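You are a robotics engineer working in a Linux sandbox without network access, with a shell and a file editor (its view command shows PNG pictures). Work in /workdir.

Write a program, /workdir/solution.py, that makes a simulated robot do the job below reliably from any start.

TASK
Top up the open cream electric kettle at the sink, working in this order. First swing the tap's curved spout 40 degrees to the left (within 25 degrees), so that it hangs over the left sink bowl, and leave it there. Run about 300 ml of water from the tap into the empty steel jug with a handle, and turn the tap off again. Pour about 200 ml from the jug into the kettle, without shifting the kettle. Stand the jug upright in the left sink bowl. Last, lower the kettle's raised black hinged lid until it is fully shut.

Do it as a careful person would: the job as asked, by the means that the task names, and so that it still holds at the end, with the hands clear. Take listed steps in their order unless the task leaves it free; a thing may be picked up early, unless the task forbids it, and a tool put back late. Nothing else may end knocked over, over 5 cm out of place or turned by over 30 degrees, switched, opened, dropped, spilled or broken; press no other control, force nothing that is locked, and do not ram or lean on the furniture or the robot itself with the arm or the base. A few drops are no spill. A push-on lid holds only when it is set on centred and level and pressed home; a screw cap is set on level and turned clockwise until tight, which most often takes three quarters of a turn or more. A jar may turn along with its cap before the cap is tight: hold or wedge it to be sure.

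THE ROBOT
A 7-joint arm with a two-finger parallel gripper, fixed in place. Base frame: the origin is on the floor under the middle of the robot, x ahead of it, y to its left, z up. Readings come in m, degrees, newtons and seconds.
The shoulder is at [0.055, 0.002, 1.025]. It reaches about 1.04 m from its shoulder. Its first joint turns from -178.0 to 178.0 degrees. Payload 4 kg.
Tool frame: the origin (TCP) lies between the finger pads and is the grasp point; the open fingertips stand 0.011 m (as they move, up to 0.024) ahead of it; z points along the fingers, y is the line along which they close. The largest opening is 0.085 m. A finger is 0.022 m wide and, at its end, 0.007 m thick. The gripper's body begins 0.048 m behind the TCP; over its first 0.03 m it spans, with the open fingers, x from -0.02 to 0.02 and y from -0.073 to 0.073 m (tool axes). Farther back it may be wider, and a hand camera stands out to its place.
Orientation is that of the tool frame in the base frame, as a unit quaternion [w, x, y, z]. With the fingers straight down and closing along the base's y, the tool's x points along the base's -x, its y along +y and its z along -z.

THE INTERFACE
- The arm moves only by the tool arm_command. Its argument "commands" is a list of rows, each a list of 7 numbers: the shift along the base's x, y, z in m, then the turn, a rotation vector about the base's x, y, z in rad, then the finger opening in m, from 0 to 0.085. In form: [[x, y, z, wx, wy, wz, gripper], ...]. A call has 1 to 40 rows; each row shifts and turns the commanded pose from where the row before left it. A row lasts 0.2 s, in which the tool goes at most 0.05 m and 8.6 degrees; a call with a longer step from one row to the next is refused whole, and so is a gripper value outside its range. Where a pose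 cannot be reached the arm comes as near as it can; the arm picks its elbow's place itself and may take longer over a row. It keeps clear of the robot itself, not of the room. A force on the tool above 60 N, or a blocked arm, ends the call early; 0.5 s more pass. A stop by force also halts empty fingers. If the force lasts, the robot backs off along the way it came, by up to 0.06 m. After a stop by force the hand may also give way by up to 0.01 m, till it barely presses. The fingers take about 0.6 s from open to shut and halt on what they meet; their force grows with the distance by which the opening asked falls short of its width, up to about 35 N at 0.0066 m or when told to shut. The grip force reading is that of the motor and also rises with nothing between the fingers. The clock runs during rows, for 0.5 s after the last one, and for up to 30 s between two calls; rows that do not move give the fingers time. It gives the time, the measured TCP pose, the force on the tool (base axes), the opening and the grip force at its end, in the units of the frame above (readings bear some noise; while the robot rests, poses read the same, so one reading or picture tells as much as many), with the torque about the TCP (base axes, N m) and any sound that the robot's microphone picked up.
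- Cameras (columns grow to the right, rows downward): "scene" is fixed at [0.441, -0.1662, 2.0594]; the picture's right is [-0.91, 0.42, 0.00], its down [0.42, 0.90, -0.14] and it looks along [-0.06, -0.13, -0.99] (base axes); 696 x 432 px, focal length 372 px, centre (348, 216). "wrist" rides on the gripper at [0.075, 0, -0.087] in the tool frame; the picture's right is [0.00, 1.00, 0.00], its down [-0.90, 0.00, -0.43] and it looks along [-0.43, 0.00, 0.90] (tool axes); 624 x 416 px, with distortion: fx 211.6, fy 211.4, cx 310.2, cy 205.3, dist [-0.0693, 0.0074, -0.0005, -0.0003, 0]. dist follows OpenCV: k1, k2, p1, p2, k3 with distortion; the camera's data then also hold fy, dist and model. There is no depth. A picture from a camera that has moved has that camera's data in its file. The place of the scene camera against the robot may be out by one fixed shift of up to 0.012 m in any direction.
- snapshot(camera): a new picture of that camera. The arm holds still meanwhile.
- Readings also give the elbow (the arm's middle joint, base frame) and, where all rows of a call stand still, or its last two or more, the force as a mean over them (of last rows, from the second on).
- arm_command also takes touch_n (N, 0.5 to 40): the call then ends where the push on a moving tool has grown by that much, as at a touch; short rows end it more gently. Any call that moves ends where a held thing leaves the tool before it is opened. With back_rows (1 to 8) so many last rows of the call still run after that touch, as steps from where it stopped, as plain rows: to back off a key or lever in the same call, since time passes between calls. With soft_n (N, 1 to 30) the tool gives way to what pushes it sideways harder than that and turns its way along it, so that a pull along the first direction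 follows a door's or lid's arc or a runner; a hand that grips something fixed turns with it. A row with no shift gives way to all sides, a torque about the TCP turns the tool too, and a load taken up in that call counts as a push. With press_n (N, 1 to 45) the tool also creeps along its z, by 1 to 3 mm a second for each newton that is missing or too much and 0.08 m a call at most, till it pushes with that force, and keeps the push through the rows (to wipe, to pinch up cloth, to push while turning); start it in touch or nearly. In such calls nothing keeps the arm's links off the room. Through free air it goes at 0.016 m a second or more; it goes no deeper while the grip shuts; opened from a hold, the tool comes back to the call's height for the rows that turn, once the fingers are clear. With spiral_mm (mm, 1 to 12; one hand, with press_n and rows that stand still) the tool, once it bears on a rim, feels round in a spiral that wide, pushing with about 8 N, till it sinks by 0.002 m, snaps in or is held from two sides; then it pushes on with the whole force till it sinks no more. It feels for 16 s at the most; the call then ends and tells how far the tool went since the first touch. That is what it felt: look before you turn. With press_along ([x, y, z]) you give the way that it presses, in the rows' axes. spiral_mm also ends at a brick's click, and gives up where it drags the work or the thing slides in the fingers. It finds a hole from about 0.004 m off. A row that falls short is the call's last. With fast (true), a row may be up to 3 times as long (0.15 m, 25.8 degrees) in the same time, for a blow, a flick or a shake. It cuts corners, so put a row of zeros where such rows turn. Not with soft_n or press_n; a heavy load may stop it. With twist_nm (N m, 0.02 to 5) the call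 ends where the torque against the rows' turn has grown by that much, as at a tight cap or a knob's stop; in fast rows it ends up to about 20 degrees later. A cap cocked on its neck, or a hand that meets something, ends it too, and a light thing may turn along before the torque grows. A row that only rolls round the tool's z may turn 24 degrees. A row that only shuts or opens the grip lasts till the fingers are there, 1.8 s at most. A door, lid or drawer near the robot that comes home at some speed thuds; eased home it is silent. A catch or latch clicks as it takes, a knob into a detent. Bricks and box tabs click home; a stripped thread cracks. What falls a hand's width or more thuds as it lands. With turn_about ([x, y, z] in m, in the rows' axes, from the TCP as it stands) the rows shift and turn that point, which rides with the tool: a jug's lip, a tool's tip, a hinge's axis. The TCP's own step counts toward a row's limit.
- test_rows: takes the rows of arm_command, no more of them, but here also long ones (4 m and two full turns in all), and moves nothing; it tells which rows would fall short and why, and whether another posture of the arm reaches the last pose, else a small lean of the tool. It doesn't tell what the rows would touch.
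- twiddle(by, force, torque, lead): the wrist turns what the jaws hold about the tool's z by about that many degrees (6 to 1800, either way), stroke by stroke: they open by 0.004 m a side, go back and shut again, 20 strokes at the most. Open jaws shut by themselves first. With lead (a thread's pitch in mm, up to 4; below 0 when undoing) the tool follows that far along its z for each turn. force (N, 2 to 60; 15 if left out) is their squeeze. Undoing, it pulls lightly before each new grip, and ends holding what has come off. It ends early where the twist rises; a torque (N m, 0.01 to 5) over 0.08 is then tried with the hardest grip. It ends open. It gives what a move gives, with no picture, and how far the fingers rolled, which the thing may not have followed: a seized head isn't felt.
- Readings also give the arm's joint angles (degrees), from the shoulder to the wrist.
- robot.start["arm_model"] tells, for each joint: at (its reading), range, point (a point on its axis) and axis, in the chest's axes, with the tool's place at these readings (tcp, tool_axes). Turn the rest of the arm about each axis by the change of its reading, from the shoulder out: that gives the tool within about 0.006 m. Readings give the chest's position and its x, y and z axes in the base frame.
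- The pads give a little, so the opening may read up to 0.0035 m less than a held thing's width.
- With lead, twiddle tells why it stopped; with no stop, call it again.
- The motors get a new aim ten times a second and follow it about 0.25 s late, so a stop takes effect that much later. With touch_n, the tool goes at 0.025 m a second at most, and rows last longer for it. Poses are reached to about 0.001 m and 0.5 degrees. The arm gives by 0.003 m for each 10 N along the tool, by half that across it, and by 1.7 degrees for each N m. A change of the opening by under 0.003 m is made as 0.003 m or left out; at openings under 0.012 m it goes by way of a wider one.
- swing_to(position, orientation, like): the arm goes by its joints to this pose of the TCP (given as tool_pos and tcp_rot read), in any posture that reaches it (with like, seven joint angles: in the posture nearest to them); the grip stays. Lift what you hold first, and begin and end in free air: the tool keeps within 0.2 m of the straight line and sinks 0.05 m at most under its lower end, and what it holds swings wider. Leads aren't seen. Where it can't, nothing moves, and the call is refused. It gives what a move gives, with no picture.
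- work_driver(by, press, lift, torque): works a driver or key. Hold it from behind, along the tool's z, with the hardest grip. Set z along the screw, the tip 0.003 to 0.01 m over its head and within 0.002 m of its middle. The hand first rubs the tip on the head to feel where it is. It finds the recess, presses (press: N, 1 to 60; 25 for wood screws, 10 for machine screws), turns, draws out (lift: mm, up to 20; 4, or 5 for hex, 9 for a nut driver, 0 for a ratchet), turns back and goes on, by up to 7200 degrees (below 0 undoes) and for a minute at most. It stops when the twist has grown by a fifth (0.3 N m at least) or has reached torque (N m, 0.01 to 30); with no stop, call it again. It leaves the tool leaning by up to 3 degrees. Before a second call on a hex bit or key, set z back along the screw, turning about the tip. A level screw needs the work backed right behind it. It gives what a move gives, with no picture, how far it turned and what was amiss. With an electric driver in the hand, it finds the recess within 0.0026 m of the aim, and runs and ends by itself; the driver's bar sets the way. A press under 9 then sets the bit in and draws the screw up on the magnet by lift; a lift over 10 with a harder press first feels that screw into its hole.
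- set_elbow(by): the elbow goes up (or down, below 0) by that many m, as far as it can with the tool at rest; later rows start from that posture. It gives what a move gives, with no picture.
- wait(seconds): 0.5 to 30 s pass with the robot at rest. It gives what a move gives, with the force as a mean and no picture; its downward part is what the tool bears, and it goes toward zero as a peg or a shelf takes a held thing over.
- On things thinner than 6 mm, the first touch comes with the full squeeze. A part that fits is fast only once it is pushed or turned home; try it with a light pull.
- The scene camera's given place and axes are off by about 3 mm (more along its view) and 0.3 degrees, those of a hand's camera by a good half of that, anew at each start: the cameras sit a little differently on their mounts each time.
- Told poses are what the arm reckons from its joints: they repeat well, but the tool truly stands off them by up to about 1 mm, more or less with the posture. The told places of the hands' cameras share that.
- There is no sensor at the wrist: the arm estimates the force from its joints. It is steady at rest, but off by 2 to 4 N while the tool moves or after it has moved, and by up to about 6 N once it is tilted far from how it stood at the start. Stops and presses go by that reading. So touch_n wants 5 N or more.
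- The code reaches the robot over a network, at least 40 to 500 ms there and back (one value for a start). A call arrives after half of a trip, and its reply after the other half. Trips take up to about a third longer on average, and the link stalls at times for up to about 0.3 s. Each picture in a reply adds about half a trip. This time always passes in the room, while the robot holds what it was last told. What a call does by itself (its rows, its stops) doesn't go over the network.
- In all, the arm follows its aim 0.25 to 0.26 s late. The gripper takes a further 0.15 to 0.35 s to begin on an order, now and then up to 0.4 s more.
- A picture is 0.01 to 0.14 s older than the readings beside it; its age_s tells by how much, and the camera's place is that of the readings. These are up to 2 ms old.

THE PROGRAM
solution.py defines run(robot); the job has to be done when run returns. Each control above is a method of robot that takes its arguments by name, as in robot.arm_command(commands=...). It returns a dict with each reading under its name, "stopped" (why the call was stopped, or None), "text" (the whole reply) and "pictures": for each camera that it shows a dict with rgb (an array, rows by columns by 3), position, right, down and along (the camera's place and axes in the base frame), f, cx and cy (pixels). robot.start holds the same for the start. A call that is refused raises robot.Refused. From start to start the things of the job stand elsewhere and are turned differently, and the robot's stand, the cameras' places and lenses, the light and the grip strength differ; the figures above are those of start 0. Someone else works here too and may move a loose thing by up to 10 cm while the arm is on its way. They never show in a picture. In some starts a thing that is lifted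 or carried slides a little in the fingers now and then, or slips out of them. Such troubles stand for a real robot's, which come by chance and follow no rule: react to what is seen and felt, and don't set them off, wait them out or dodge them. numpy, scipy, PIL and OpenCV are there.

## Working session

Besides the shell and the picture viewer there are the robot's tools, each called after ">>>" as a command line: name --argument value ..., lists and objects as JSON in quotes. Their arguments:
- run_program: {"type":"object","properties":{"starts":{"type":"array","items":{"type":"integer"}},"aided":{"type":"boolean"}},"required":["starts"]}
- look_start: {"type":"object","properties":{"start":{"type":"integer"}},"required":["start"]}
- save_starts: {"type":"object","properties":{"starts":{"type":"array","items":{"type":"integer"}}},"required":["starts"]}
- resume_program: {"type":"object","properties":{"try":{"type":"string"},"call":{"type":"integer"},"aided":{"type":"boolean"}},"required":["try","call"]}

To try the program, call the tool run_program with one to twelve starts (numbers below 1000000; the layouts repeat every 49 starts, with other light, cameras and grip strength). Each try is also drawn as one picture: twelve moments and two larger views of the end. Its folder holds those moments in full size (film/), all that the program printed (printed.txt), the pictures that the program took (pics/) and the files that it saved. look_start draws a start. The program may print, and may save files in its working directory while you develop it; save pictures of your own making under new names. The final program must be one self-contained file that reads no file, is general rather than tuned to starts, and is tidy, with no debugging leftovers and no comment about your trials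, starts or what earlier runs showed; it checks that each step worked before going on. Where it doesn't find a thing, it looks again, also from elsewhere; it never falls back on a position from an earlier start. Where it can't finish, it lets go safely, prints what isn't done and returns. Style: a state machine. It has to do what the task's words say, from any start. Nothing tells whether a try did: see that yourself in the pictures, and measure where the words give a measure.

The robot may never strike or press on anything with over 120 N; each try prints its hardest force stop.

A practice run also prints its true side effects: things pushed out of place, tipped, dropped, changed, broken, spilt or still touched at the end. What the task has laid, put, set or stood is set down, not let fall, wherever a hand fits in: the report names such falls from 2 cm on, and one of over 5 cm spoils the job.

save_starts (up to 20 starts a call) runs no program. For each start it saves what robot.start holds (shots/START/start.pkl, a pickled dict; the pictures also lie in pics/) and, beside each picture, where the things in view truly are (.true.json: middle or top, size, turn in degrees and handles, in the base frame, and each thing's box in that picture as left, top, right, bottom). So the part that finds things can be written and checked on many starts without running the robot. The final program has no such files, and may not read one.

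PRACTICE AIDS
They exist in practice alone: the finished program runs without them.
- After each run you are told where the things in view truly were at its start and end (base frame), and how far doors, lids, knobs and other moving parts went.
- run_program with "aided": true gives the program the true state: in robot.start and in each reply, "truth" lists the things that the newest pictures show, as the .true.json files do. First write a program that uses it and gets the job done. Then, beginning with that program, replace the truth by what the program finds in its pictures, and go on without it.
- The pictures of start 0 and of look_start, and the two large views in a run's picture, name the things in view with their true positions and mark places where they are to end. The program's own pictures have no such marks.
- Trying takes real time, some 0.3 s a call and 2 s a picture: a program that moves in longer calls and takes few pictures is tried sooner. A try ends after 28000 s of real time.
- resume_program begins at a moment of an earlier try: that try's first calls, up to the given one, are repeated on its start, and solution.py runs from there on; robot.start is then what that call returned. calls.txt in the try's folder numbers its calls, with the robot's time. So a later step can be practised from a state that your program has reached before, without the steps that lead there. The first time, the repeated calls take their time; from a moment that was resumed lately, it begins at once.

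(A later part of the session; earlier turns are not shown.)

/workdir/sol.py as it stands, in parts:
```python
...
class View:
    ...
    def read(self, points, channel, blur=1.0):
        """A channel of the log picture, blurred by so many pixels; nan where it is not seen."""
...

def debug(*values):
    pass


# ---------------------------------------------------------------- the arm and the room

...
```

```bash
cd /workdir && cat > final.py <<'E'
import re
s=open('/workdir/sol.py').read()
s=s.replace("\n\ndef debug(*values):\n    pass\n","")
s=''.join(l for l in s.splitlines(True) if not re.match(r'\s*debug\(',l))
assert 'debug' not in s
open('/workdir/final_solution.py','w').write(s)
E
cat build.sh; sh build.sh; cmp sol.py sol_run.py; python3 final.py; python3 -c "import final_solution"; wc -l final_solution.py; ls runs | tail -30
```

```text
cd /workdir; cat src/*.py > sol.py
1799 final_solution.py
010_start1
011_start0
011_start1
012_start1
012_start12
012_start46
013_start100
013_start101
013_start102
013_start103
013_start104
013_start105
013_start106
013_start107
013_start108
013_start109
013_start83
013_start85
014_start104
015_start200
015_start201
016_start200
017_start200
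018_start200
019_start202
019_start203
019_start204
020_start204
021_start204
022_start204
```

>>> run_program --starts '[204,205,206]' --aided true

```text
start 204: the program ran to its end; ended at 326 s after 117 calls; force stops 0; side effects: none; picture: runs/023_start204/film.png
truly, at the start (base frame, m): tap spout middle [0.46, -0.513, 1.193], turned to 0.0 degrees (shut 0.0, open 75.0); steel jug middle [0.761, 0.064, 0.96], turned -32.0 degrees; kettle middle [0.26, -0.6, 0.743], turned 50.0 degrees; left sink bowl top [0.474, -0.24, 0.645], turned -135.0 degrees; kettle lid middle [0.273, -0.583, 0.901], turned to 81.8 degrees (shut 0.0, open 82.0); drain tray middle [0.866, -0.002, 0.923], turned -130.0 degrees; teal tongs arm middle [0.834, -0.206, 1.047], turned to -3.0 degrees (shut -3.0, open 4.0)
truly, at the end (base frame, m): tap spout middle [0.521, -0.492, 1.193], turned to -40.3 degrees (shut 0.0, open 75.0); steel jug middle [0.474, -0.256, 0.695], turned -22.0 degrees; kettle middle [0.26, -0.6, 0.743], turned 50.0 degrees; left sink bowl top [0.474, -0.24, 0.645], turned -135.0 degrees; kettle lid middle [0.241, -0.621, 0.844], turned to -0.0 degrees (shut 0.0, open 82.0); tap lever middle [0.476, -0.57, 0.967], turned to -0.0 degrees (shut 0.0, open 50.0); washing-up liquid bottle middle [0.499, -0.684, 1.01], turned -129.0 degrees; bottle cap middle [0.499, -0.684, 1.13], turned -129.0 degrees; spray head middle [0.527, -0.363, 1.056], turned to 10.0 degrees (shut 0.0, open 30.0); kettle switch middle [0.349, -0.643, 0.667], turned to 0.0 degrees (shut 0.0, open 14.0)
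truly, parts that move: tap spout turns from 0 (shut) to 75 (open) degrees: 0 at the start, -40.3 to 0 on the way, -40.3 at the end; kettle lid turns from 0 (shut) to 82 (open) degrees: 81.8 at the start, -0 to 81.8 on the way, -0 at the end; teal tongs arm turns from -3 (shut) to 4 (open) degrees: -3 at the start, -3 to -3 on the way, -3 at the end; tongs arm turns from 0 (shut) to 20 (open) degrees: -0 at the start, -0 to -0 on the way, -0 at the end; spray head turns from 0 (shut) to 30 (open) degrees: 10 at the start, 10 to 10 on the way, 10 at the end; tap lever turns from 0 (shut) to 50 (open) degrees: 0 at the start, 0 to 0.1 on the way, -0 at the end; kettle switch turns from 0 (shut) to 14 (open) degrees: 0 at the start, 0 to 0 on the way, 0 at the end
Ran about 289 ml and poured about 197 ml.
The job is done.

start 205: the program ran to its end; ended at 390 s after 143 calls; force stops 0; side effects: none; picture: runs/023_start205/film.png
truly, at the start (base frame, m): tap spout middle [0.389, -0.584, 1.193], turned to 0.0 degrees (shut 0.0, open 75.0); steel jug middle [0.741, -0.032, 0.96], turned 152.0 degrees; kettle middle [0.119, -0.606, 0.743], turned 86.0 degrees; left sink bowl top [0.403, -0.311, 0.645], turned -135.0 degrees; kettle lid middle [0.12, -0.584, 0.901], turned to 81.8 degrees (shut 0.0, open 82.0); drain tray middle [0.738, -0.129, 0.923], turned -130.0 degrees
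truly, at the end (base frame, m): tap spout middle [0.45, -0.563, 1.193], turned to -39.9 degrees (shut 0.0, open 75.0); steel jug middle [0.437, -0.345, 0.695], turned 139.0 degrees; kettle middle [0.119, -0.606, 0.743], turned 86.0 degrees; left sink bowl top [0.403, -0.311, 0.645], turned -135.0 degrees; kettle lid middle [0.116, -0.634, 0.844], turned to -0.0 degrees (shut 0.0, open 82.0); tap lever middle [0.405, -0.641, 0.967], turned to -0.0 degrees (shut 0.0, open 50.0); washing-up liquid bottle middle [0.373, -0.811, 1.01], turned -129.0 degrees; bottle cap middle [0.373, -0.811, 1.13], turned -129.0 degrees; spray head middle [0.455, -0.433, 1.056], turned to 9.9 degrees (shut 0.0, open 30.0); kettle switch middle [0.217, -0.589, 0.667], turned to 0.0 degrees (shut 0.0, open 14.0)
truly, parts that move: tap spout turns from 0 (shut) to 75 (open) degrees: 0 at the start, -39.9 to 0 on the way, -39.9 at the end; kettle lid turns from 0 (shut) to 82 (open) degrees: 81.8 at the start, -0 to 81.8 on the way, -0 at the end; teal tongs arm turns from -3 (shut) to 4 (open) degrees: -3 at the start, -3 to -3 on the way, -3 at the end; spray head turns from 0 (shut) to 30 (open) degrees: 10 at the start, 9.9 to 10 on the way, 9.9 at the end; tongs arm turns from 0 (shut) to 20 (open) degrees: -0 at the start, -0 to -0 on the way, -0 at the end; tap lever turns from 0 (shut) to 50 (open) degrees: 0 at the start, 0 to 0 on the way, -0 at the end; kettle switch turns from 0 (shut) to 14 (open) degrees: 0 at the start, 0 to 0 on the way, 0 at the end
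Trying to gauge the water in the jug: found no clear way to go in.
Trying to run the water: it found no way there; nothing moved.
Ran about 301 ml and poured about 202 ml.
The job is done.

start 206: the program ran to its end; ended at 360 s after 130 calls; force stops 0; side effects: none; picture: runs/023_start206/film.png
truly, at the start (base frame, m): tap spout middle [0.495, -0.549, 1.193], turned to 0.0 degrees (shut 0.0, open 75.0); steel jug middle [0.818, 0.031, 0.96], turned 25.0 degrees; kettle middle [0.264, -0.716, 0.743], turned -122.0 degrees; left sink bowl top [0.509, -0.276, 0.645], turned -135.0 degrees; kettle lid middle [0.253, -0.735, 0.901], turned to 81.8 degrees (shut 0.0, open 82.0)
truly, at the end (base frame, m): tap spout middle [0.556, -0.528, 1.193], turned to -40.2 degrees (shut 0.0, open 75.0); steel jug middle [0.509, -0.293, 0.695], turned -8.0 degrees; kettle middle [0.264, -0.716, 0.743], turned -122.0 degrees; left sink bowl top [0.509, -0.276, 0.645], turned -135.0 degrees; kettle lid middle [0.279, -0.693, 0.844], turned to -0.0 degrees (shut 0.0, open 82.0); tap lever middle [0.511, -0.606, 0.967], turned to -0.0 degrees (shut 0.0, open 50.0); washing-up liquid bottle middle [0.522, -0.733, 1.01], turned -129.0 degrees; bottle cap middle [0.522, -0.733, 1.13], turned -129.0 degrees; kettle switch middle [0.169, -0.685, 0.667], turned to 0.0 degrees (shut 0.0, open 14.0); spray head middle [0.562, -0.398, 1.056], turned to 10.0 degrees (shut 0.0, open 30.0)
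truly, parts that move: tap spout turns from 0 (shut) to 75 (open) degrees: 0 at the start, -40.2 to 0 on the way, -40.2 at the end; kettle lid turns from 0 (shut) to 82 (open) degrees: 81.8 at the start, -0 to 81.8 on the way, -0 at the end; spray head turns from 0 (shut) to 30 (open) degrees: 10 at the start, 10 to 10 on the way, 10 at the end; tap lever turns from 0 (shut) to 50 (open) degrees: 0 at the start, 0 to 0 on the way, -0 at the end; teal tongs arm turns from -3 (shut) to 4 (open) degrees: -3 at the start, -3 to -3 on the way, -3 at the end; tongs arm turns from 0 (shut) to 20 (open) degrees: -0 at the start, -0 to -0 on the way, -0 at the end; kettle switch turns from 0 (shut) to 14 (open) degrees: 0 at the start, 0 to 0 on the way, 0 at the end
Trying to gauge the water in the jug: found no clear way to go in.
Ran about 292 ml and poured about 198 ml.
The job is done.
```

```bash
cd /workdir && cat runs/023_start205/dbg.txt; cat t4.py; cat t8.py
```

```text
== survey call 0 t=0 in_jug 0 poured 0 flow 38.0 swing 0.0
view 1 call 1 t=0 w=0.0852 survey scene 
    jug 0.804
view 2 call 4 t=14 w=0.0852 survey.look_at wrist  sink [-14. -12.   0.  -0.] jug [-15.  -5.  -0.  28.]
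view 3 call 7 t=25 w=0.0852 survey.look_at wrist  sink [-14. -12.   0.  -0.] jug [-15.  -5.  -0.  28.]
    kettle 1.411 2.846
== swing_spout call 7 t=25 in_jug 0 poured 0 flow 38.0 swing 0.0
== find_jug call 15 t=47 in_jug 0 poured 0 flow 38.0 swing 39.8
view 4 call 18 t=53 w=0.0848 find_jug.look_at wrist  sink [-3.  3.  0.  0.] jug [-15.  -5.  -0.  28.] kettle [ 6. -0. -0.  1.]
    jug 0.742
    handle 0.83 0.207
== fetch_jug call 18 t=53 in_jug 0 poured 0 flow 38.0 swing 39.8
view 5 call 21 t=64 w=0.0405 fetch_jug.pick_up wrist  sink [-3.  3.  0.  0.] jug [-3.  1. -1. -1.] kettle [ 6. -0. -0.  1.]
    jug 0.657
view 6 call 25 t=72 w=0.0065 fetch_jug.pick_up.check_grip wrist  sink [-3.  3.  0.  0.] jug [-2. -2.  0. -2.] kettle [ 6. -0. -0.  1.]
    held 0.444 [ 1.327 -1.314 -1.453] [1.458 0.364]
== place_jug call 25 t=72 in_jug 0 poured 0 flow 38.0 swing 39.8
view 7 call 28 t=83 w=0.0065 place_jug.check_grip wrist  sink [-3.  3.  0.  0.] jug [-2. -3.  1. -1.] kettle [ 6. -0. -0.  1.]
    held 0.525 [-0.125 -1.388 -2.223] [1.894 0.895]
view 8 call 33 t=91 w=0.0399 place_jug wrist  sink [-3.  3.  0.  0.] jug [-1. -3.  1. -2.] kettle [ 6. -0. -0.  1.]
    jug 0.497
== run_water call 33 t=91 in_jug 0 poured 0 flow 38.0 swing 39.8
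view 9 call 42 t=116 w=0.0100 run_water scene  sink [-3.  3.  0.  0.] jug [-3. -3. -0. -2.] kettle [ 6. -0. -0.  1.]
    jug 0.299
== shut_tap call 43 t=124 in_jug 0 poured 0 flow 38.0 swing 39.8
== gauge_jug call 46 t=129 in_jug 0 poured 0 flow 38.0 swing 39.8
view 10 call 52 t=142 w=0.0852 gauge_jug.agreed.standing_readings.look_at wrist  sink [-3.  3.  0.  0.] jug [-3. -3. -0. -2.] kettle [ 6. -0. -0.  1.]
    jug 0.711
    water 0.448
    reading 160.415 expected 201.943
!! Setback('found no clear way to go in')
== recover call 56 t=155 in_jug 0 poured 0 flow 38.0 swing 39.8
== find_jug call 56 t=155 in_jug 0 poured 0 flow 38.0 swing 39.8
view 11 call 60 t=164 w=0.0852 find_jug.look_at wrist  sink [-3.  3.  0.  0.] jug [-1. -3. -1. -2.] kettle [ 6. -0. -0.  1.]
    jug 0.63
    handle 0.162 0.072
== gauge_jug call 60 t=164 in_jug 0 poured 0 flow 38.0 swing 39.8
view 12 call 64 t=173 w=0.0852 gauge_jug.agreed.standing_readings.look_at wrist  sink [-3.  3.  0.  0.] jug [-2. -3. -1.  1.] kettle [ 6. -0. -0.  1.]
    jug 0.712
    water 0.452
    reading 160.415 expected 201.943
view 13 call 69 t=188 w=0.0852 gauge_jug.agreed.standing_readings.look_at wrist  sink [-3.  3.  0.  0.] jug [-2. -3. -1.  1.] kettle [ 6. -0. -0.  1.]
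    jug 0.72
    water 0.463
    reading 164.614 expected 201.943
== run_water call 69 t=188 in_jug 163 poured 0 flow 30.7 swing 39.8
!! Refused('it found no way there; nothing moved')
== recover call 73 t=198 in_jug 163 poured 0 flow 30.7 swing 39.8
== find_jug call 73 t=198 in_jug 163 poured 0 flow 30.7 swing 39.8
view 14 call 78 t=209 w=0.0848 find_jug.look_at wrist  sink [-3.  3.  0.  0.] jug [-1. -2. -1.  1.] kettle [ 6. -0. -0.  1.]
    jug 0.624
    handle 0.152 0.053
== run_water call 78 t=209 in_jug 163 poured 0 flow 30.7 swing 39.8
view 15 call 85 t=228 w=0.0100 run_water scene  sink [-3.  3.  0.  0.] jug [-2. -3. -1. -7.] kettle [ 6. -0. -0.  1.]
    jug 0.309
== shut_tap call 86 t=235 in_jug 163 poured 0 flow 30.7 swing 39.8
== gauge_jug call 89 t=240 in_jug 163 poured 0 flow 30.7 swing 39.8
view 16 call 95 t=253 w=0.0852 gauge_jug.agreed.standing_readings.look_at wrist  sink [-3.  3.  0.  0.] jug [-2. -3. -1. -7.] kettle [ 6. -0. -0.  1.]
    jug 0.7
    water 0.472
    reading 299.879 expected 301.859
== take_jug call 95 t=253 in_jug 301 poured 0 flow 30.4 swing 39.8
view 17 call 98 t=258 w=0.0852 take_jug.find_kettle.look_at wrist  sink [-3.  3.  0.  0.] jug [-1. -2. -1. -7.] kettle [ 6. -0. -0.  1.]
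    kettle 1.589 0.422
view 18 call 103 t=279 w=0.0405 take_jug.pick_up wrist  sink [-3.  3.  0.  0.] jug [-1. -2. -1. -7.] kettle [ 4. -1. -0.  0.]
    jug 0.653
view 19 call 107 t=287 w=0.0065 take_jug.pick_up.check_grip wrist  sink [-3.  3.  0.  0.] jug [-5.  0.  0. -7.] kettle [ 4. -1. -0.  0.]
    held 0.518 [0.767 0.512 0.864] [-0.852 -0.049]
== carry_jug call 107 t=287 in_jug 301 poured 0 flow 30.4 swing 39.8
view 20 call 109 t=293 w=0.0065 carry_jug.check_firm_grip.check_grip wrist  sink [-3.  3.  0.  0.] jug [-4.  0.  0. -7.] kettle [ 4. -1. -0.  0.]
    held 0.449 [0.964 0.109 0.458] [-1.285 -0.282]
    lookout hidden 0.0 0.056
view 21 call 111 t=301 w=0.0065 carry_jug.check_firm_grip.check_grip wrist  sink [-3.  3.  0.  0.] jug [-4.  3.  0. -6.] kettle [ 4. -1. -0.  0.]
    held 0.478 [-0.249 -1.521  5.04 ] [0.98  0.692]
    kettle 1.435 1.322
view 22 call 113 t=309 w=0.0065 carry_jug.check_firm_grip.check_grip wrist  sink [-3.  3.  0.  0.] jug [ 7. 27. -3. -5.] kettle [ 4. -1. -0.  0.]
    held 0.535 [ 1.365 -1.432  4.232] [0.696 0.406]
    kettle 0.966 0.641
== pour call 113 t=309 in_jug 301 poured 0 flow 30.4 swing 39.8
view 23 call 115 t=314 w=0.0065 pour.check_firm_grip.check_grip wrist  sink [-3.  3.  0.  0.] jug [ 9. 32. -6. -5.] kettle [ 4. -1. -0.  0.]
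    held 0.541 [ 0.563 -0.738  3.732] [1.006 0.168]
view 24 call 119 t=325 w=0.0065 pour.agreed.held_readings.check_grip wrist  sink [-3.  3.  0.  0.] jug [ 9. 33. -6. -5.] kettle [ 4. -1. -0.  0.]
    held 0.525 [ 2.062  1.727 -1.117] [-1.115 -1.747]
    water 0.399
    reading 98.234 expected 100.539
== place_jug call 119 t=325 in_jug 99 poured 202 flow 30.4 swing 39.8
view 25 call 122 t=338 w=0.0065 place_jug.check_grip wrist  sink [-3.  3.  0.  0.] jug [-5.  2.  1. -6.] kettle [ 4. -1. -0.  0.]
    held 0.542 [-0.085 -1.083  5.045] [0.756 0.54 ]
view 26 call 127 t=347 w=0.0399 place_jug wrist  sink [-3.  3.  0.  0.] jug [-5.  1.  1. -6.] kettle [ 4. -1. -0.  0.]
    jug 0.624
== shut_lid call 127 t=347 in_jug 99 poured 202 flow 30.4 swing 39.8
view 27 call 133 t=360 w=0.0852 shut_lid.find_kettle.look_at wrist  sink [-3.  3.  0.  0.] jug [-4.  1. -1. -6.] kettle [ 4. -1. -0.  0.]
    kettle 1.544 1.102
view 28 call 136 t=367 w=0.0000 shut_lid wrist  sink [-3.  3.  0.  0.] jug [-4.  1. -1. -6.] kettle [ 4. -1. -0.  0.]
    kettle 1.746 -0.641
view 29 call 143 t=390 w=0.0852 shut_lid.look_at wrist  sink [-3.  3.  0.  0.] jug [-4.  1. -1. -6.] kettle [ 4. -1. -0.  0.]
    kettle 0.618 -0.62
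from ds import *
import sys
ims=[];lab=[]
for a in sys.argv[1:]:
    pat,ns=a.split(':')
    for d in views(pat):
        if int(d['name'][-2:]) not in eval('['+ns+']'): continue
        v=cal(d); k=d['kettle']; g=np.linspace(-.2,.2,400); P=vec(*np.meshgrid(g,-g),0.)@d['sink'][:3,:3].T+[*place(k)[:2],BOWL_Z]
        px=v.project(P).astype(np.float32); ims.append(cv2.remap(v.rgb,px[...,0],px[...,1],cv2.INTER_CUBIC)); lab.append(d['name'])
sheet(ims,lab,cols=4,gamma=0.8)
from ds import *
import sys
ims=[];lab=[]
for a in sys.argv[1:]:
    for d in views(a,tag='check_grip'):
        v=cal(d); j=[t for t in d['truth'] if t['name']=='steel jug']
        g=held_jug(v,d['tool'],d['grip'],d['in_jug'])
        J=d['tool']@(d['grip'] if g is None else g)
        c=carry(inverse(d['tool']),np.array([j[0]['centre']]))[0]*1e3 if j else None
        print(d['name'],d['tag'][:14],'centre in tool',None if c is None else c.round(1),'tcp in jug',(place(inverse(J)@d['tool'])*1e3).round(0),'tilt %.0f'%(tilt_of(J)/DEG),{k:x for k,x in j[0].items() if k not in('name','box','centre','handles')} if j else '',dbg())
        ims.append(draw(v,carry(J,JUG_RIM.points))); lab.append(d['name'])
sheet(ims,lab,cols=3,scale=0.8)
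```

View /workdir/runs/023_start205/film.png

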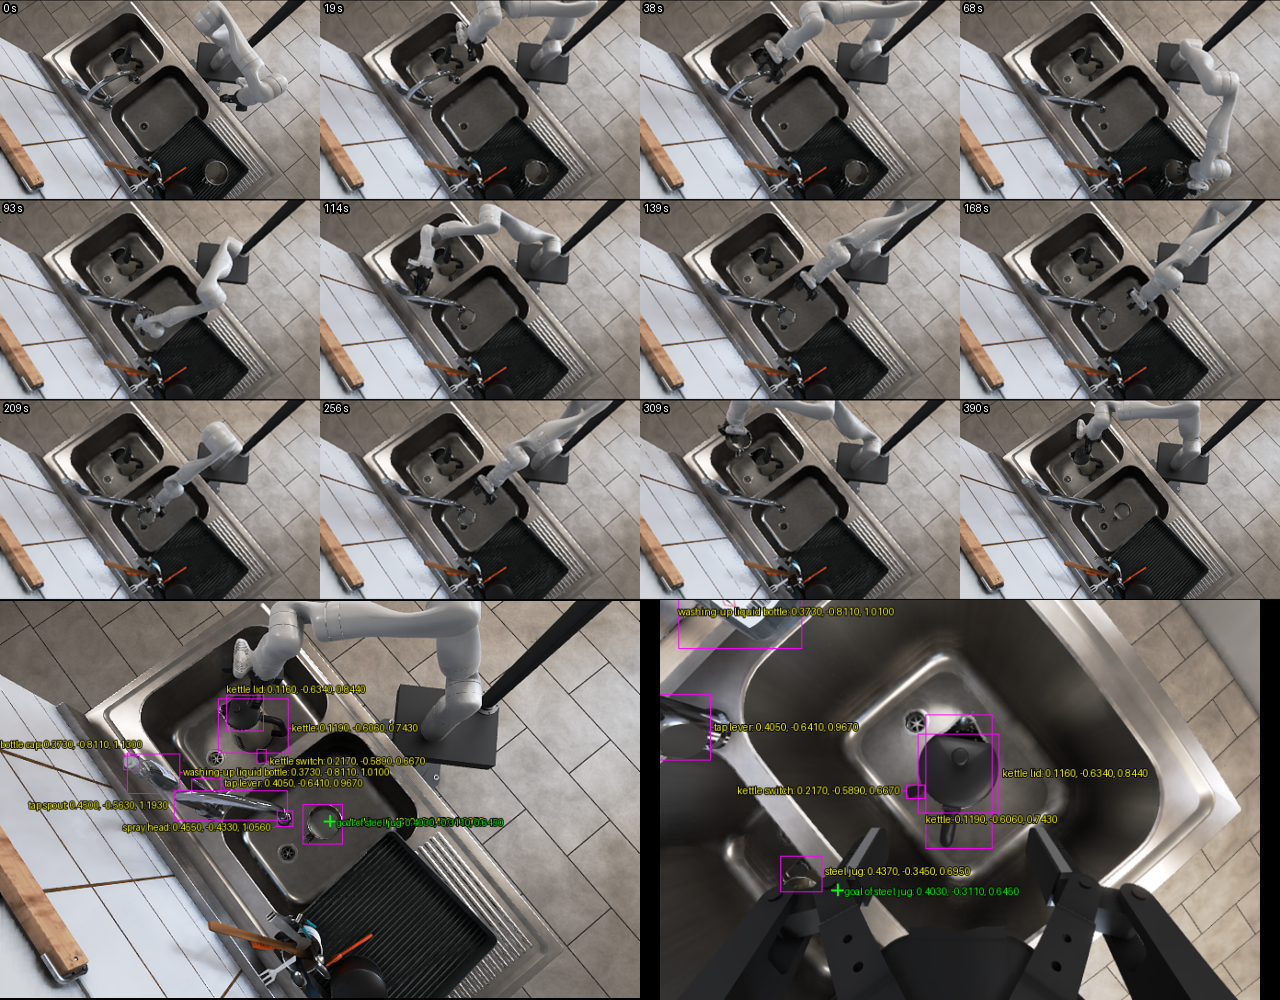

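```bash
cd /workdir && cat logbot.py; sed -n 46,80p runs/023_start205/log.txt | cut -c1-330; grep -n -B8 -A3 '!!' runs/023_start206/dbg.txt | cut -c1-200; cat mock.py
```

```text
import pickle, time, numpy as np
class Log:
    """dev: wraps the robot and writes each call and its reply to log.txt / log.pkl"""
    def __init__(s,r): s._r=r; s._n=0; s._f=open('log.txt','w'); s._p=open('log.pkl','wb'); s.start=r.start; s.Refused=r.Refused
    def __getattr__(s,name):
        f=getattr(s._r,name)
        def g(**k):
            s._n+=1; t0=time.time()
            try: r=f(**k)
            except s.Refused as e: print(s._n,name,'REFUSED',e,file=s._f,flush=True); raise
            a={x:(('%d rows gap %.3f'%(len(y),y[-1][-1])) if x=='commands' else (np.round(y,3).tolist() if isinstance(y,list) else y)) for x,y in k.items()}
            lines=[l for l in r['text'].split('\n') if not l.startswith(('chest','elbow','torque','joints allow','tcp_rot'))]
            print(s._n,name,'%.1fs'%(time.time()-t0),a,' | '.join(lines)[:420],file=s._f,flush=True)
            pickle.dump((s._n,name,k,{x:y for x,y in r.items() if x!='pictures'}),s._p); s._p.flush()
            return r
        return g
def read(d):
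    f=open(d+'/log.pkl','rb'); o=[]
    while True:
        try: o.append(pickle.load(f))
        except EOFError: return o
46 arm_command 2.7s {'commands': '7 rows gap 0.030'} time: 129.3 | tool_pos: [0.307, -0.6659, 1.049] | force: [0.7, -1.0, -1.1] | finger_gap: 0.0304 | gripper_force: 0.1 | joint angles: [-94.1, 51.9, -0.7, 62.8, -73.8, 76.3, 71.2]
47 arm_command 2.3s {'commands': '3 rows gap 0.085'} time: 131.3 | tool_pos: [0.307, -0.6659, 1.0492] | force: [1.0, -1.0, -1.0] | mean force: [0.86, -1.08, -0.96] | finger_gap: 0.0852 | gripper_force: 0.0 | joint angles: [-94.1, 51.9, -0.7, 62.7, -73.7, 76.3, 71.2]
48 arm_command 3.3s {'commands': '4 rows gap 0.085'} time: 133.4 | tool_pos: [0.3257, -0.6165, 1.0667] | force: [-0.4, -1.1, 0.0] | finger_gap: 0.0852 | gripper_force: 0.0 | joint angles: [-93.3, 44.2, -1.9, 75.5, -75.0, 73.0, 75.7]
49 swing_to 5.3s {'position': [0.327, -0.447, 1.075], 'orientation': [0.004, 0.841, -0.438, 0.318], 'like': [-93.887, 12.732, -24.181, 99.841, -28.382, 43.836, 32.837]} time: 137.2 | tool_pos: [0.3274, -0.4474, 1.0752] | force: [-0.9, -1.1, -1.0] | finger_gap: 0.0852 | gripper_force: 0.0 | joint angles: [-91.9, 12.5, -21.5, 99.8
50 swing_to 3.4s {'position': [0.356, -0.349, 1.062], 'orientation': [0.119, 0.877, -0.37, 0.281], 'like': [-91.148, 0.152, -38.218, 114.649, -8.118, 30.197, 12.921]} time: 139.1 | tool_pos: [0.3566, -0.3494, 1.0617] | force: [-1.4, -0.3, 0.6] | finger_gap: 0.0852 | gripper_force: 0.2 | joint angles: [-85.0, -0.1, -32.0, 115.0, 
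51 arm_command 5.7s {'commands': '11 rows gap 0.085'} time: 141.9 | tool_pos: [0.4038, -0.3605, 0.7393] | force: [0.8, -0.9, -0.5] | finger_gap: 0.0852 | gripper_force: 0.0 | joint angles: [-46.0, 48.2, 1.2, 131.1, 2.2, -34.9, -1.4]
52 snapshot 1.4s {'camera': 'wrist'} taken
53 arm_command 6.1s {'commands': '12 rows gap 0.085'} time: 145.8 | tool_pos: [0.509, -0.3152, 1.1054] | force: [-0.3, 0.6, 0.0] | finger_gap: 0.0852 | gripper_force: 0.1 | joint angles: [-9.3, 9.6, 24.8, 96.4, 5.7, 40.3, -16.2]
54 swing_to 7.1s {'position': [0.459, -0.286, 1.015], 'orientation': [0.106, 0.951, -0.241, 0.161], 'like': [-57.932, 15.544, -32.526, 101.617, 21.928, 45.903, -13.261]} time: 150.2 | tool_pos: [0.4583, -0.2857, 1.0151] | force: [-0.8, 0.2, -1.3] | finger_gap: 0.0852 | gripper_force: 0.1 | joint angles: [-55.3, 15.0, -28.9, 101.
55 swing_to 6.9s {'position': [0.414, -0.274, 1.059], 'orientation': [0.122, 0.966, -0.113, 0.196], 'like': [-106.565, 21.488, -89.852, 106.833, 38.156, 51.506, -10.322]} time: 153.6 | tool_pos: [0.4141, -0.2748, 1.0599] | force: [0.2, 0.1, -1.1] | finger_gap: 0.0852 | gripper_force: 0.1 | joint angles: [-106.8, 20.3, -88.9, 106
56 swing_to 3.5s {'position': [0.38, -0.386, 1.058], 'orientation': [0.068, 0.928, -0.213, 0.297], 'like': [-120.117, 38.147, -93.078, 104.835, 44.799, 45.135, -10.317]} time: 155.3 | tool_pos: [0.3798, -0.3867, 1.0585] | force: [1.0, 0.5, -1.1] | finger_gap: 0.0852 | gripper_force: 0.0 | joint angles: [-120.2, 37.0, -91.6, 104.
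57 swing_to 5.1s {'position': [0.379, -0.317, 0.987], 'orientation': [0.077, 0.95, -0.269, 0.136], 'like': [-84.961, 17.658, -50.753, 107.462, 22.777, 45.055, -7.876]} time: 158.6 | tool_pos: [0.3785, -0.3162, 0.9876] | force: [-0.2, 0.6, -1.6] | finger_gap: 0.0852 | gripper_force: 0.1 | joint angles: [-82.8, 16.7, -47.6, 107.5,
58 swing_to 4.9s {'position': [0.373, -0.275, 1.065], 'orientation': [0.086, 0.898, -0.38, 0.203], 'like': [-49.722, -1.684, -9.905, 110.324, 3.255, 46.011, -7.852]} time: 161.1 | tool_pos: [0.373, -0.2748, 1.0658] | force: [0.7, 0.1, -0.5] | finger_gap: 0.0852 | gripper_force: 0.1 | joint angles: [-58.7, -1.5, -18.7, 110.0, 3.1
59 arm_command 4.8s {'commands': '10 rows gap 0.085'} time: 163.8 | tool_pos: [0.4288, -0.3874, 0.8497] | force: [0.1, -0.3, -0.6] | finger_gap: 0.0852 | gripper_force: 0.1 | joint angles: [-48.9, 31.4, -3.0, 112.9, 7.6, 10.4, -6.3]
60 snapshot 1.8s {'camera': 'wrist'} taken
61 arm_command 7.1s {'commands': '10 rows gap 0.085'} time: 167.9 | tool_pos: [0.4192, -0.2751, 1.0661] | force: [1.2, 0.3, -1.2] | finger_gap: 0.0852 | gripper_force: 0.0 | joint angles: [-34.1, 3.2, 0.0, 105.3, 7.1, 46.8, -15.4]
62 swing_to 3.5s {'position': [0.409, -0.276, 1.187], 'orientation': [0.119, 0.877, -0.371, 0.281], 'like': [-21.581, -6.747, 10.299, 97.376, 11.091, 54.981, -17.197]} time: 169.8 | tool_pos: [0.4092, -0.2762, 1.1873] | force: [0.8, -0.9, 0.0] | finger_gap: 0.0852 | gripper_force: 0.1 | joint angles: [-22.1, -6.7, 9.8, 97.3, 11.
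63 arm_command 5.7s {'commands': '14 rows gap 0.085'} time: 173.3 | tool_pos: [0.4046, -0.3616, 0.7392] | force: [0.3, -1.5, -1.0] | finger_gap: 0.0852 | gripper_force: 0.0 | joint angles: [-49.1, 48.3, -2.9, 130.7, -1.7, -34.6, 3.6]
64 snapshot 1.4s {'camera': 'wrist'} taken
65 arm_command 6.2s {'commands': '13 rows gap 0.085'} time: 177.3 | tool_pos: [0.4788, -0.3101, 1.1519] | force: [0.4, -0.5, -0.6] | finger_gap: 0.0852 | gripper_force: 0.0 | joint angles: [-6.8, 4.2, 27.5, 93.7, 6.9, 48.0, -15.2]
66 swing_to 5.9s {'position': [0.467, -0.301, 1.033], 'orientation': [0.113, 0.934, -0.284, 0.185], 'like': [-58.441, 15.148, -32.67, 99.803, 23.366, 45.607, -18.712]} time: 180.9 | tool_pos: [0.4676, -0.3009, 1.0324] | force: [1.0, -0.9, 0.1] | finger_gap: 0.0852 | gripper_force: 0.1 | joint angles: [-56.1, 14.7, -29.8, 100.0, 
67 swing_to 5.2s {'position': [0.452, -0.292, 1.086], 'orientation': [0.068, 0.928, -0.213, 0.297], 'like': [-110.082, 26.097, -92.84, 105.906, 39.831, 43.214, -22.225]} time: 184.4 | tool_pos: [0.4521, -0.2922, 1.0854] | force: [-0.4, -0.8, 0.3] | finger_gap: 0.0852 | gripper_force: 0.0 | joint angles: [-110.0, 25.0, -91.8, 105
68 arm_command 5.9s {'commands': '12 rows gap 0.085'} time: 188.1 | tool_pos: [0.3839, -0.3889, 0.7381] | force: [-0.6, -1.0, 2.2] | finger_gap: 0.0852 | gripper_force: 0.1 | joint angles: [-61.8, 48.6, 1.1, 124.8, 44.6, -30.8, -9.3]
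69 snapshot 1.8s {'camera': 'wrist'} taken
70 arm_command 4.5s {'commands': '3 rows gap 0.030'} time: 190.7 | tool_pos: [0.384, -0.3888, 0.7385] | force: [-0.7, -0.8, 2.1] | mean force: [-0.59, -0.78, 2.11] | finger_gap: 0.0304 | gripper_force: 0.1 | joint angles: [-61.8, 48.5, 1.1, 124.8, 44.5, -30.7, -9.3]
71 arm_command 6.2s {'commands': '14 rows gap 0.030'} time: 195.0 | tool_pos: [0.3899, -0.3669, 1.1563] | force: [-0.8, -0.8, -0.7] | finger_gap: 0.0304 | gripper_force: 0.0 | joint angles: [-123.3, 28.2, -96.8, 92.3, 27.8, 55.6, 0.5]
72 swing_to 4.5s {'position': [0.282, -0.593, 1.218], 'orientation': [0.174, 0.78, -0.459, 0.388], 'like': [-124.351, 31.079, -80.183, 78.936, 37.478, 44.564, -15.113]} time: 198.1 | tool_pos: [0.2819, -0.5931, 1.219] | force: [-1.2, -0.9, 0.0] | finger_gap: 0.0304 | gripper_force: 0.0 | joint angles: [-123.7, 29.4, -77.0, 78.7,
73 swing_to REFUSED it found no way there; nothing moved
74 arm_command 2.6s {'commands': '3 rows gap 0.085'} time: 200.3 | tool_pos: [0.2817, -0.5934, 1.2188] | force: [-1.2, -1.0, -0.6] | mean force: [-1.24, -0.92, -0.56] | finger_gap: 0.0848 | gripper_force: 0.0 | joint angles: [-123.7, 29.3, -76.9, 78.9, 33.2, 43.3, -12.3]
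75 swing_to 4.9s {'position': [0.337, -0.465, 1.132], 'orientation': [0.184, 0.863, -0.412, 0.227], 'like': [-84.969, 10.538, -33.972, 90.731, 16.532, 47.861, -5.412]} time: 204.1 | tool_pos: [0.3372, -0.4644, 1.1314] | force: [-0.9, 0.5, -2.0] | finger_gap: 0.0848 | gripper_force: 0.0 | joint angles: [-82.9, 10.0, -31.1, 91.2, 
76 swing_to 3.2s {'position': [0.378, -0.307, 1.083], 'orientation': [0.086, 0.898, -0.38, 0.203], 'like': [-43.274, 0.844, 0.196, 104.512, 1.36, 49.171, -3.051]} time: 206.6 | tool_pos: [0.3782, -0.307, 1.0828] | force: [-1.1, 1.0, -2.3] | finger_gap: 0.0848 | gripper_force: 0.1 | joint angles: [-47.6, 0.9, -4.3, 104.4, 1.6, 49
77 arm_command 4.4s {'commands': '10 rows gap 0.085'} time: 209.2 | tool_pos: [0.4296, -0.3877, 0.8499] | force: [0.7, -0.5, -0.8] | finger_gap: 0.0848 | gripper_force: 0.1 | joint angles: [-47.9, 31.4, -1.7, 112.8, 3.1, 10.5, -2.2]
78 snapshot 1.8s {'camera': 'wrist'} taken
79 arm_command 4.5s {'commands': '3 rows gap 0.030'} time: 212.2 | tool_pos: [0.4296, -0.3879, 0.8502] | force: [0.9, -0.5, -0.2] | mean force: [0.93, -0.58, -0.26] | finger_gap: 0.0299 | gripper_force: 0.0 | joint angles: [-48.0, 31.3, -1.7, 112.8, 3.1, 10.3, -2.2]
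80 arm_command 4.7s {'commands': '9 rows gap 0.030'} time: 215.1 | tool_pos: [0.3303, -0.3289, 1.054] | force: [-0.2, 0.0, -0.2] | finger_gap: 0.0299 | gripper_force: 0.1 | joint angles: [-64.8, 0.2, -11.8, 110.7, -4.3, 43.8, 9.6]
28-    jug 0.623
29-    water 0.44
30-    reading 181.429 expected 201.943
31-== run_water call 51 t=135 in_jug 188 poured 0 flow 35.4 swing 39.9
32-view 11 call 59 t=158 w=0.0099 run_water scene  sink [-0. -2.  0. -0.] jug [-1. -0.  0. -0.] kettle [-3. -6. -0. -1.]
33-    jug 0.217
34-== shut_tap call 60 t=164 in_jug 188 poured 0 flow 35.4 swing 39.9
35-== gauge_jug call 63 t=169 in_jug 188 poured 0 flow 35.4 swing 39.9
36:!! Setback('found no clear way to go in')
37-== recover call 68 t=184 in_jug 188 poured 0 flow 35.4 swing 39.9
38-== find_jug call 68 t=184 in_jug 188 poured 0 flow 35.4 swing 39.9
39-view 12 call 72 t=193 w=0.0853 find_jug.look_at wrist  sink [-0. -2.  0. -0.] jug [-1. -0.  0. -0.] kettle [-3. -6. -0. -1.]
import pickle,json,time,sys,numpy as np
import sol
from sol import *
np.set_printoptions(precision=3,suppress=True,linewidth=200)
def T(truth):
    d={t['name']:t for t in truth}; o={}
    if 'tap spout' in d and 'left sink bowl' in d: o['sink']=planar(*d['tap spout']['pivot'][:2],0,(d['left sink bowl']['yaw']+90)*DEG)
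    if 'steel jug' in d:
        j=d['steel jug']; c=j['centre']+0.0185*heading(j['yaw']*DEG); o['jug']=planar(c[0],c[1],c[2]+0.049,j['yaw']*DEG+np.pi)
    if 'kettle' in d:
        j=d['kettle']; c=j['centre']-0.032*heading(j['yaw']*DEG); o['kettle']=planar(c[0],c[1],KETTLE_Z,j['yaw']*DEG)
    return o
def truth(s): return json.load(open(f'/workdir/shots/{s%49}/pics/000_scene.true.json'))['things']
class Mock:
    def __init__(s,k):
        s.start=pickle.load(open(f'/workdir/shots/{k}/start.pkl','rb')); s.k=Kinematics(s.start); s.q=np.radians(s.start['joint angles']); s.aim=s.k.forward(s.q)[0]; s.t=0; s.n=0; s.least=1; s.sw=0
    def read(s):
        P=s.k.forward(s.q)[0]; s.n+=1
        return {'stopped':None,'time':s.t,'tool_pos':place(P),'tcp_rot':np.roll(Rotation.from_matrix(P[:3,:3]).as_quat(),1),'joint angles':np.degrees(s.q),'finger_gap':0.007}
    def arm_command(s,commands,**k):
        for r in commands:
            assert norm(np.array(r[:3]))<=0.05 and norm(np.array(r[3:6]))<=8.6*DEG
            p=place(s.aim)+r[:3]; s.aim=spin(r[3:6])@s.aim; s.aim[:3,3]=p; s.q=np.clip(s.k.approach(s.q,s.aim)[0],s.k.low,s.k.high); s.t+=0.2
        s.t+=0.6; return s.read()
    def swing_to(s,position,orientation,like):
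        s.aim=shift(position); s.aim[:3,:3]=Rotation.from_quat(np.roll(orientation,-1)).as_matrix()
        q=s.k.approach(np.radians(like),s.aim)[0]; s.least=min(s.least,s.arm.posture_clearance(np.linspace(s.q,q,30)).min()); s.sw+=1; s.t+=1+np.abs(q-s.q).max()/0.5; s.q=q; return s.read()
def pv(arm,t,d,s,h=8*DEG): return plan_view(arm,t,outward(arm,t),d,s,h)
def whole(k,rand=False):
    m=Mock(k); room=Room(); t=T(truth(k)); room.sink,room.jug,room.kettle=t['sink'],t['jug'],t['kettle']; m.arm=arm=Arm(m,room); log=[]; T0=time.time()
    if rand:
        r=np.random.default_rng(rand); room.kettle=room.sink@planar(r.uniform(-.39,-.12),r.uniform(-.32,-.13),KETTLE_Z,r.uniform(-3.14,3.14)); room.jug=room.sink@planar(r.uniform(-.33,-.17),r.uniform(.42,.77),1.009,r.uniform(-3.14,3.14))
    st='view'
    try:
        arm.transfer(*pv(arm,place(room.sink@shift([-0.25,-0.22,0.84])),0.36,5*DEG)); log.append(m.n)
        st='swing'; q,g=plan_swing(arm); arm.gap=0.06; arm.transfer(q,backed(g[0],0.08)); arm.move(*g,backed(g[-1],0.08)); room.swing=SPOUT_SWING
        st='view2'; arm.gap=WIDE; arm.transfer(*pv(arm,place(room.jug),0.22,0.))
        st='fetch'; spot=stream_foot(room.swing)[:2]; q,p=plan_fetch(arm,spot); log.append('D %.2f flean %.0f'%(norm((place(room.jug)-arm.kinematics.shoulder)[:2]),180-tilt_of(p)/DEG)); arm.gap=ASTRIDE; arm.transfer(q,raised(p,OVER_RIM)); arm.move(p,raised(p,0.075)); grip=arm.grip=inverse(p)@room.jug
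        st='down'; r=plan_set_down(arm,[spot]); arm.move(*r,raised(r[-1],-0.015)); room.jug=arm.aim@grip; arm.move(raised(arm.aim,0.07))
        st='v'; arm.gap=WIDE; arm.transfer(*pv(arm,place(room.jug),0.22,0.)); st='lever'; q,pitch=plan_lever(arm); arm.gap=0.03; arm.transfer(q,backed(lever_grip(room,pitch,0.),0.09)); log.append(round(pitch/DEG))
        st='view3'; arm.gap=WIDE; arm.transfer(*pv(arm,place(room.jug),0.14,38*DEG,28*DEG)); st='kview'; arm.transfer(*pv(arm,place(room.kettle),0.3,5*DEG))
        st='take'; t0=time.time(); q,p,like=plan_take(arm); log.append('%.1fs'%(time.time()-t0)); arm.gap=ASTRIDE; arm.transfer(q,raised(p,OVER_RIM)); arm.move(p,raised(p,0.04)); grip=arm.grip=inverse(p)@room.jug
        st='pour'; arm.move(*[j@inverse(grip) for j in way_up(room,yaw_of(room.jug))]); P=plan_pour(arm,like); r=P.way_there(arm.aim@grip); sol.debug=lambda *a:log.append('look %.2f %.2f'%a[1:]); arm.move(plan_lookout(arm,P)); arm.move(*r,P.hand(40*DEG),P.hand(55*DEG),P.hand(72*DEG))
        log.append('lean %.0f drop %.3f-%.3f gam %.0f vsLid %.0f'%(180-tilt_of(p)/DEG,P.numbers[2]+P.numbers[3]/np.tan(50*DEG),P.numbers[2]+P.numbers[3]/np.tan(70*DEG),wrap(P.around-bearing(place(inverse(grip))))/DEG,wrap(P.numbers[1]-yaw_of(room.kettle))/DEG)); log.append((m.q/DEG).round())
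        arm.move(P.hand(55*DEG),P.hand(40*DEG),*r[::-1])
        st='stand'; r=plan_set_down(arm,JUG_SPOTS); arm.move(*r,raised(r[-1],-0.015)); room.jug=arm.aim@grip; arm.move(raised(arm.aim,0.07))
        log.append('end %.2f'%place(inverse(room.sink)@room.jug)[0]); st='lid'; q,r=plan_lid(arm); arm.gap=SHUT; arm.transfer(q,r[0]); arm.move(*r); log.append('lidlean %.0f'%(180-tilt_of(r[0])/DEG))
        st='ok'
    except Setback as e: log.append('FAIL '+st+': '+str(e))
    print(k,rand,'t=%.0f cpu %.1f least %.3f swings %d'%(m.t,time.time()-T0,m.least,m.sw),*log,flush=True)
if __name__=='__main__':
    for k in eval(sys.argv[1]): whole(*(k if isinstance(k,tuple) else (k,)))
```

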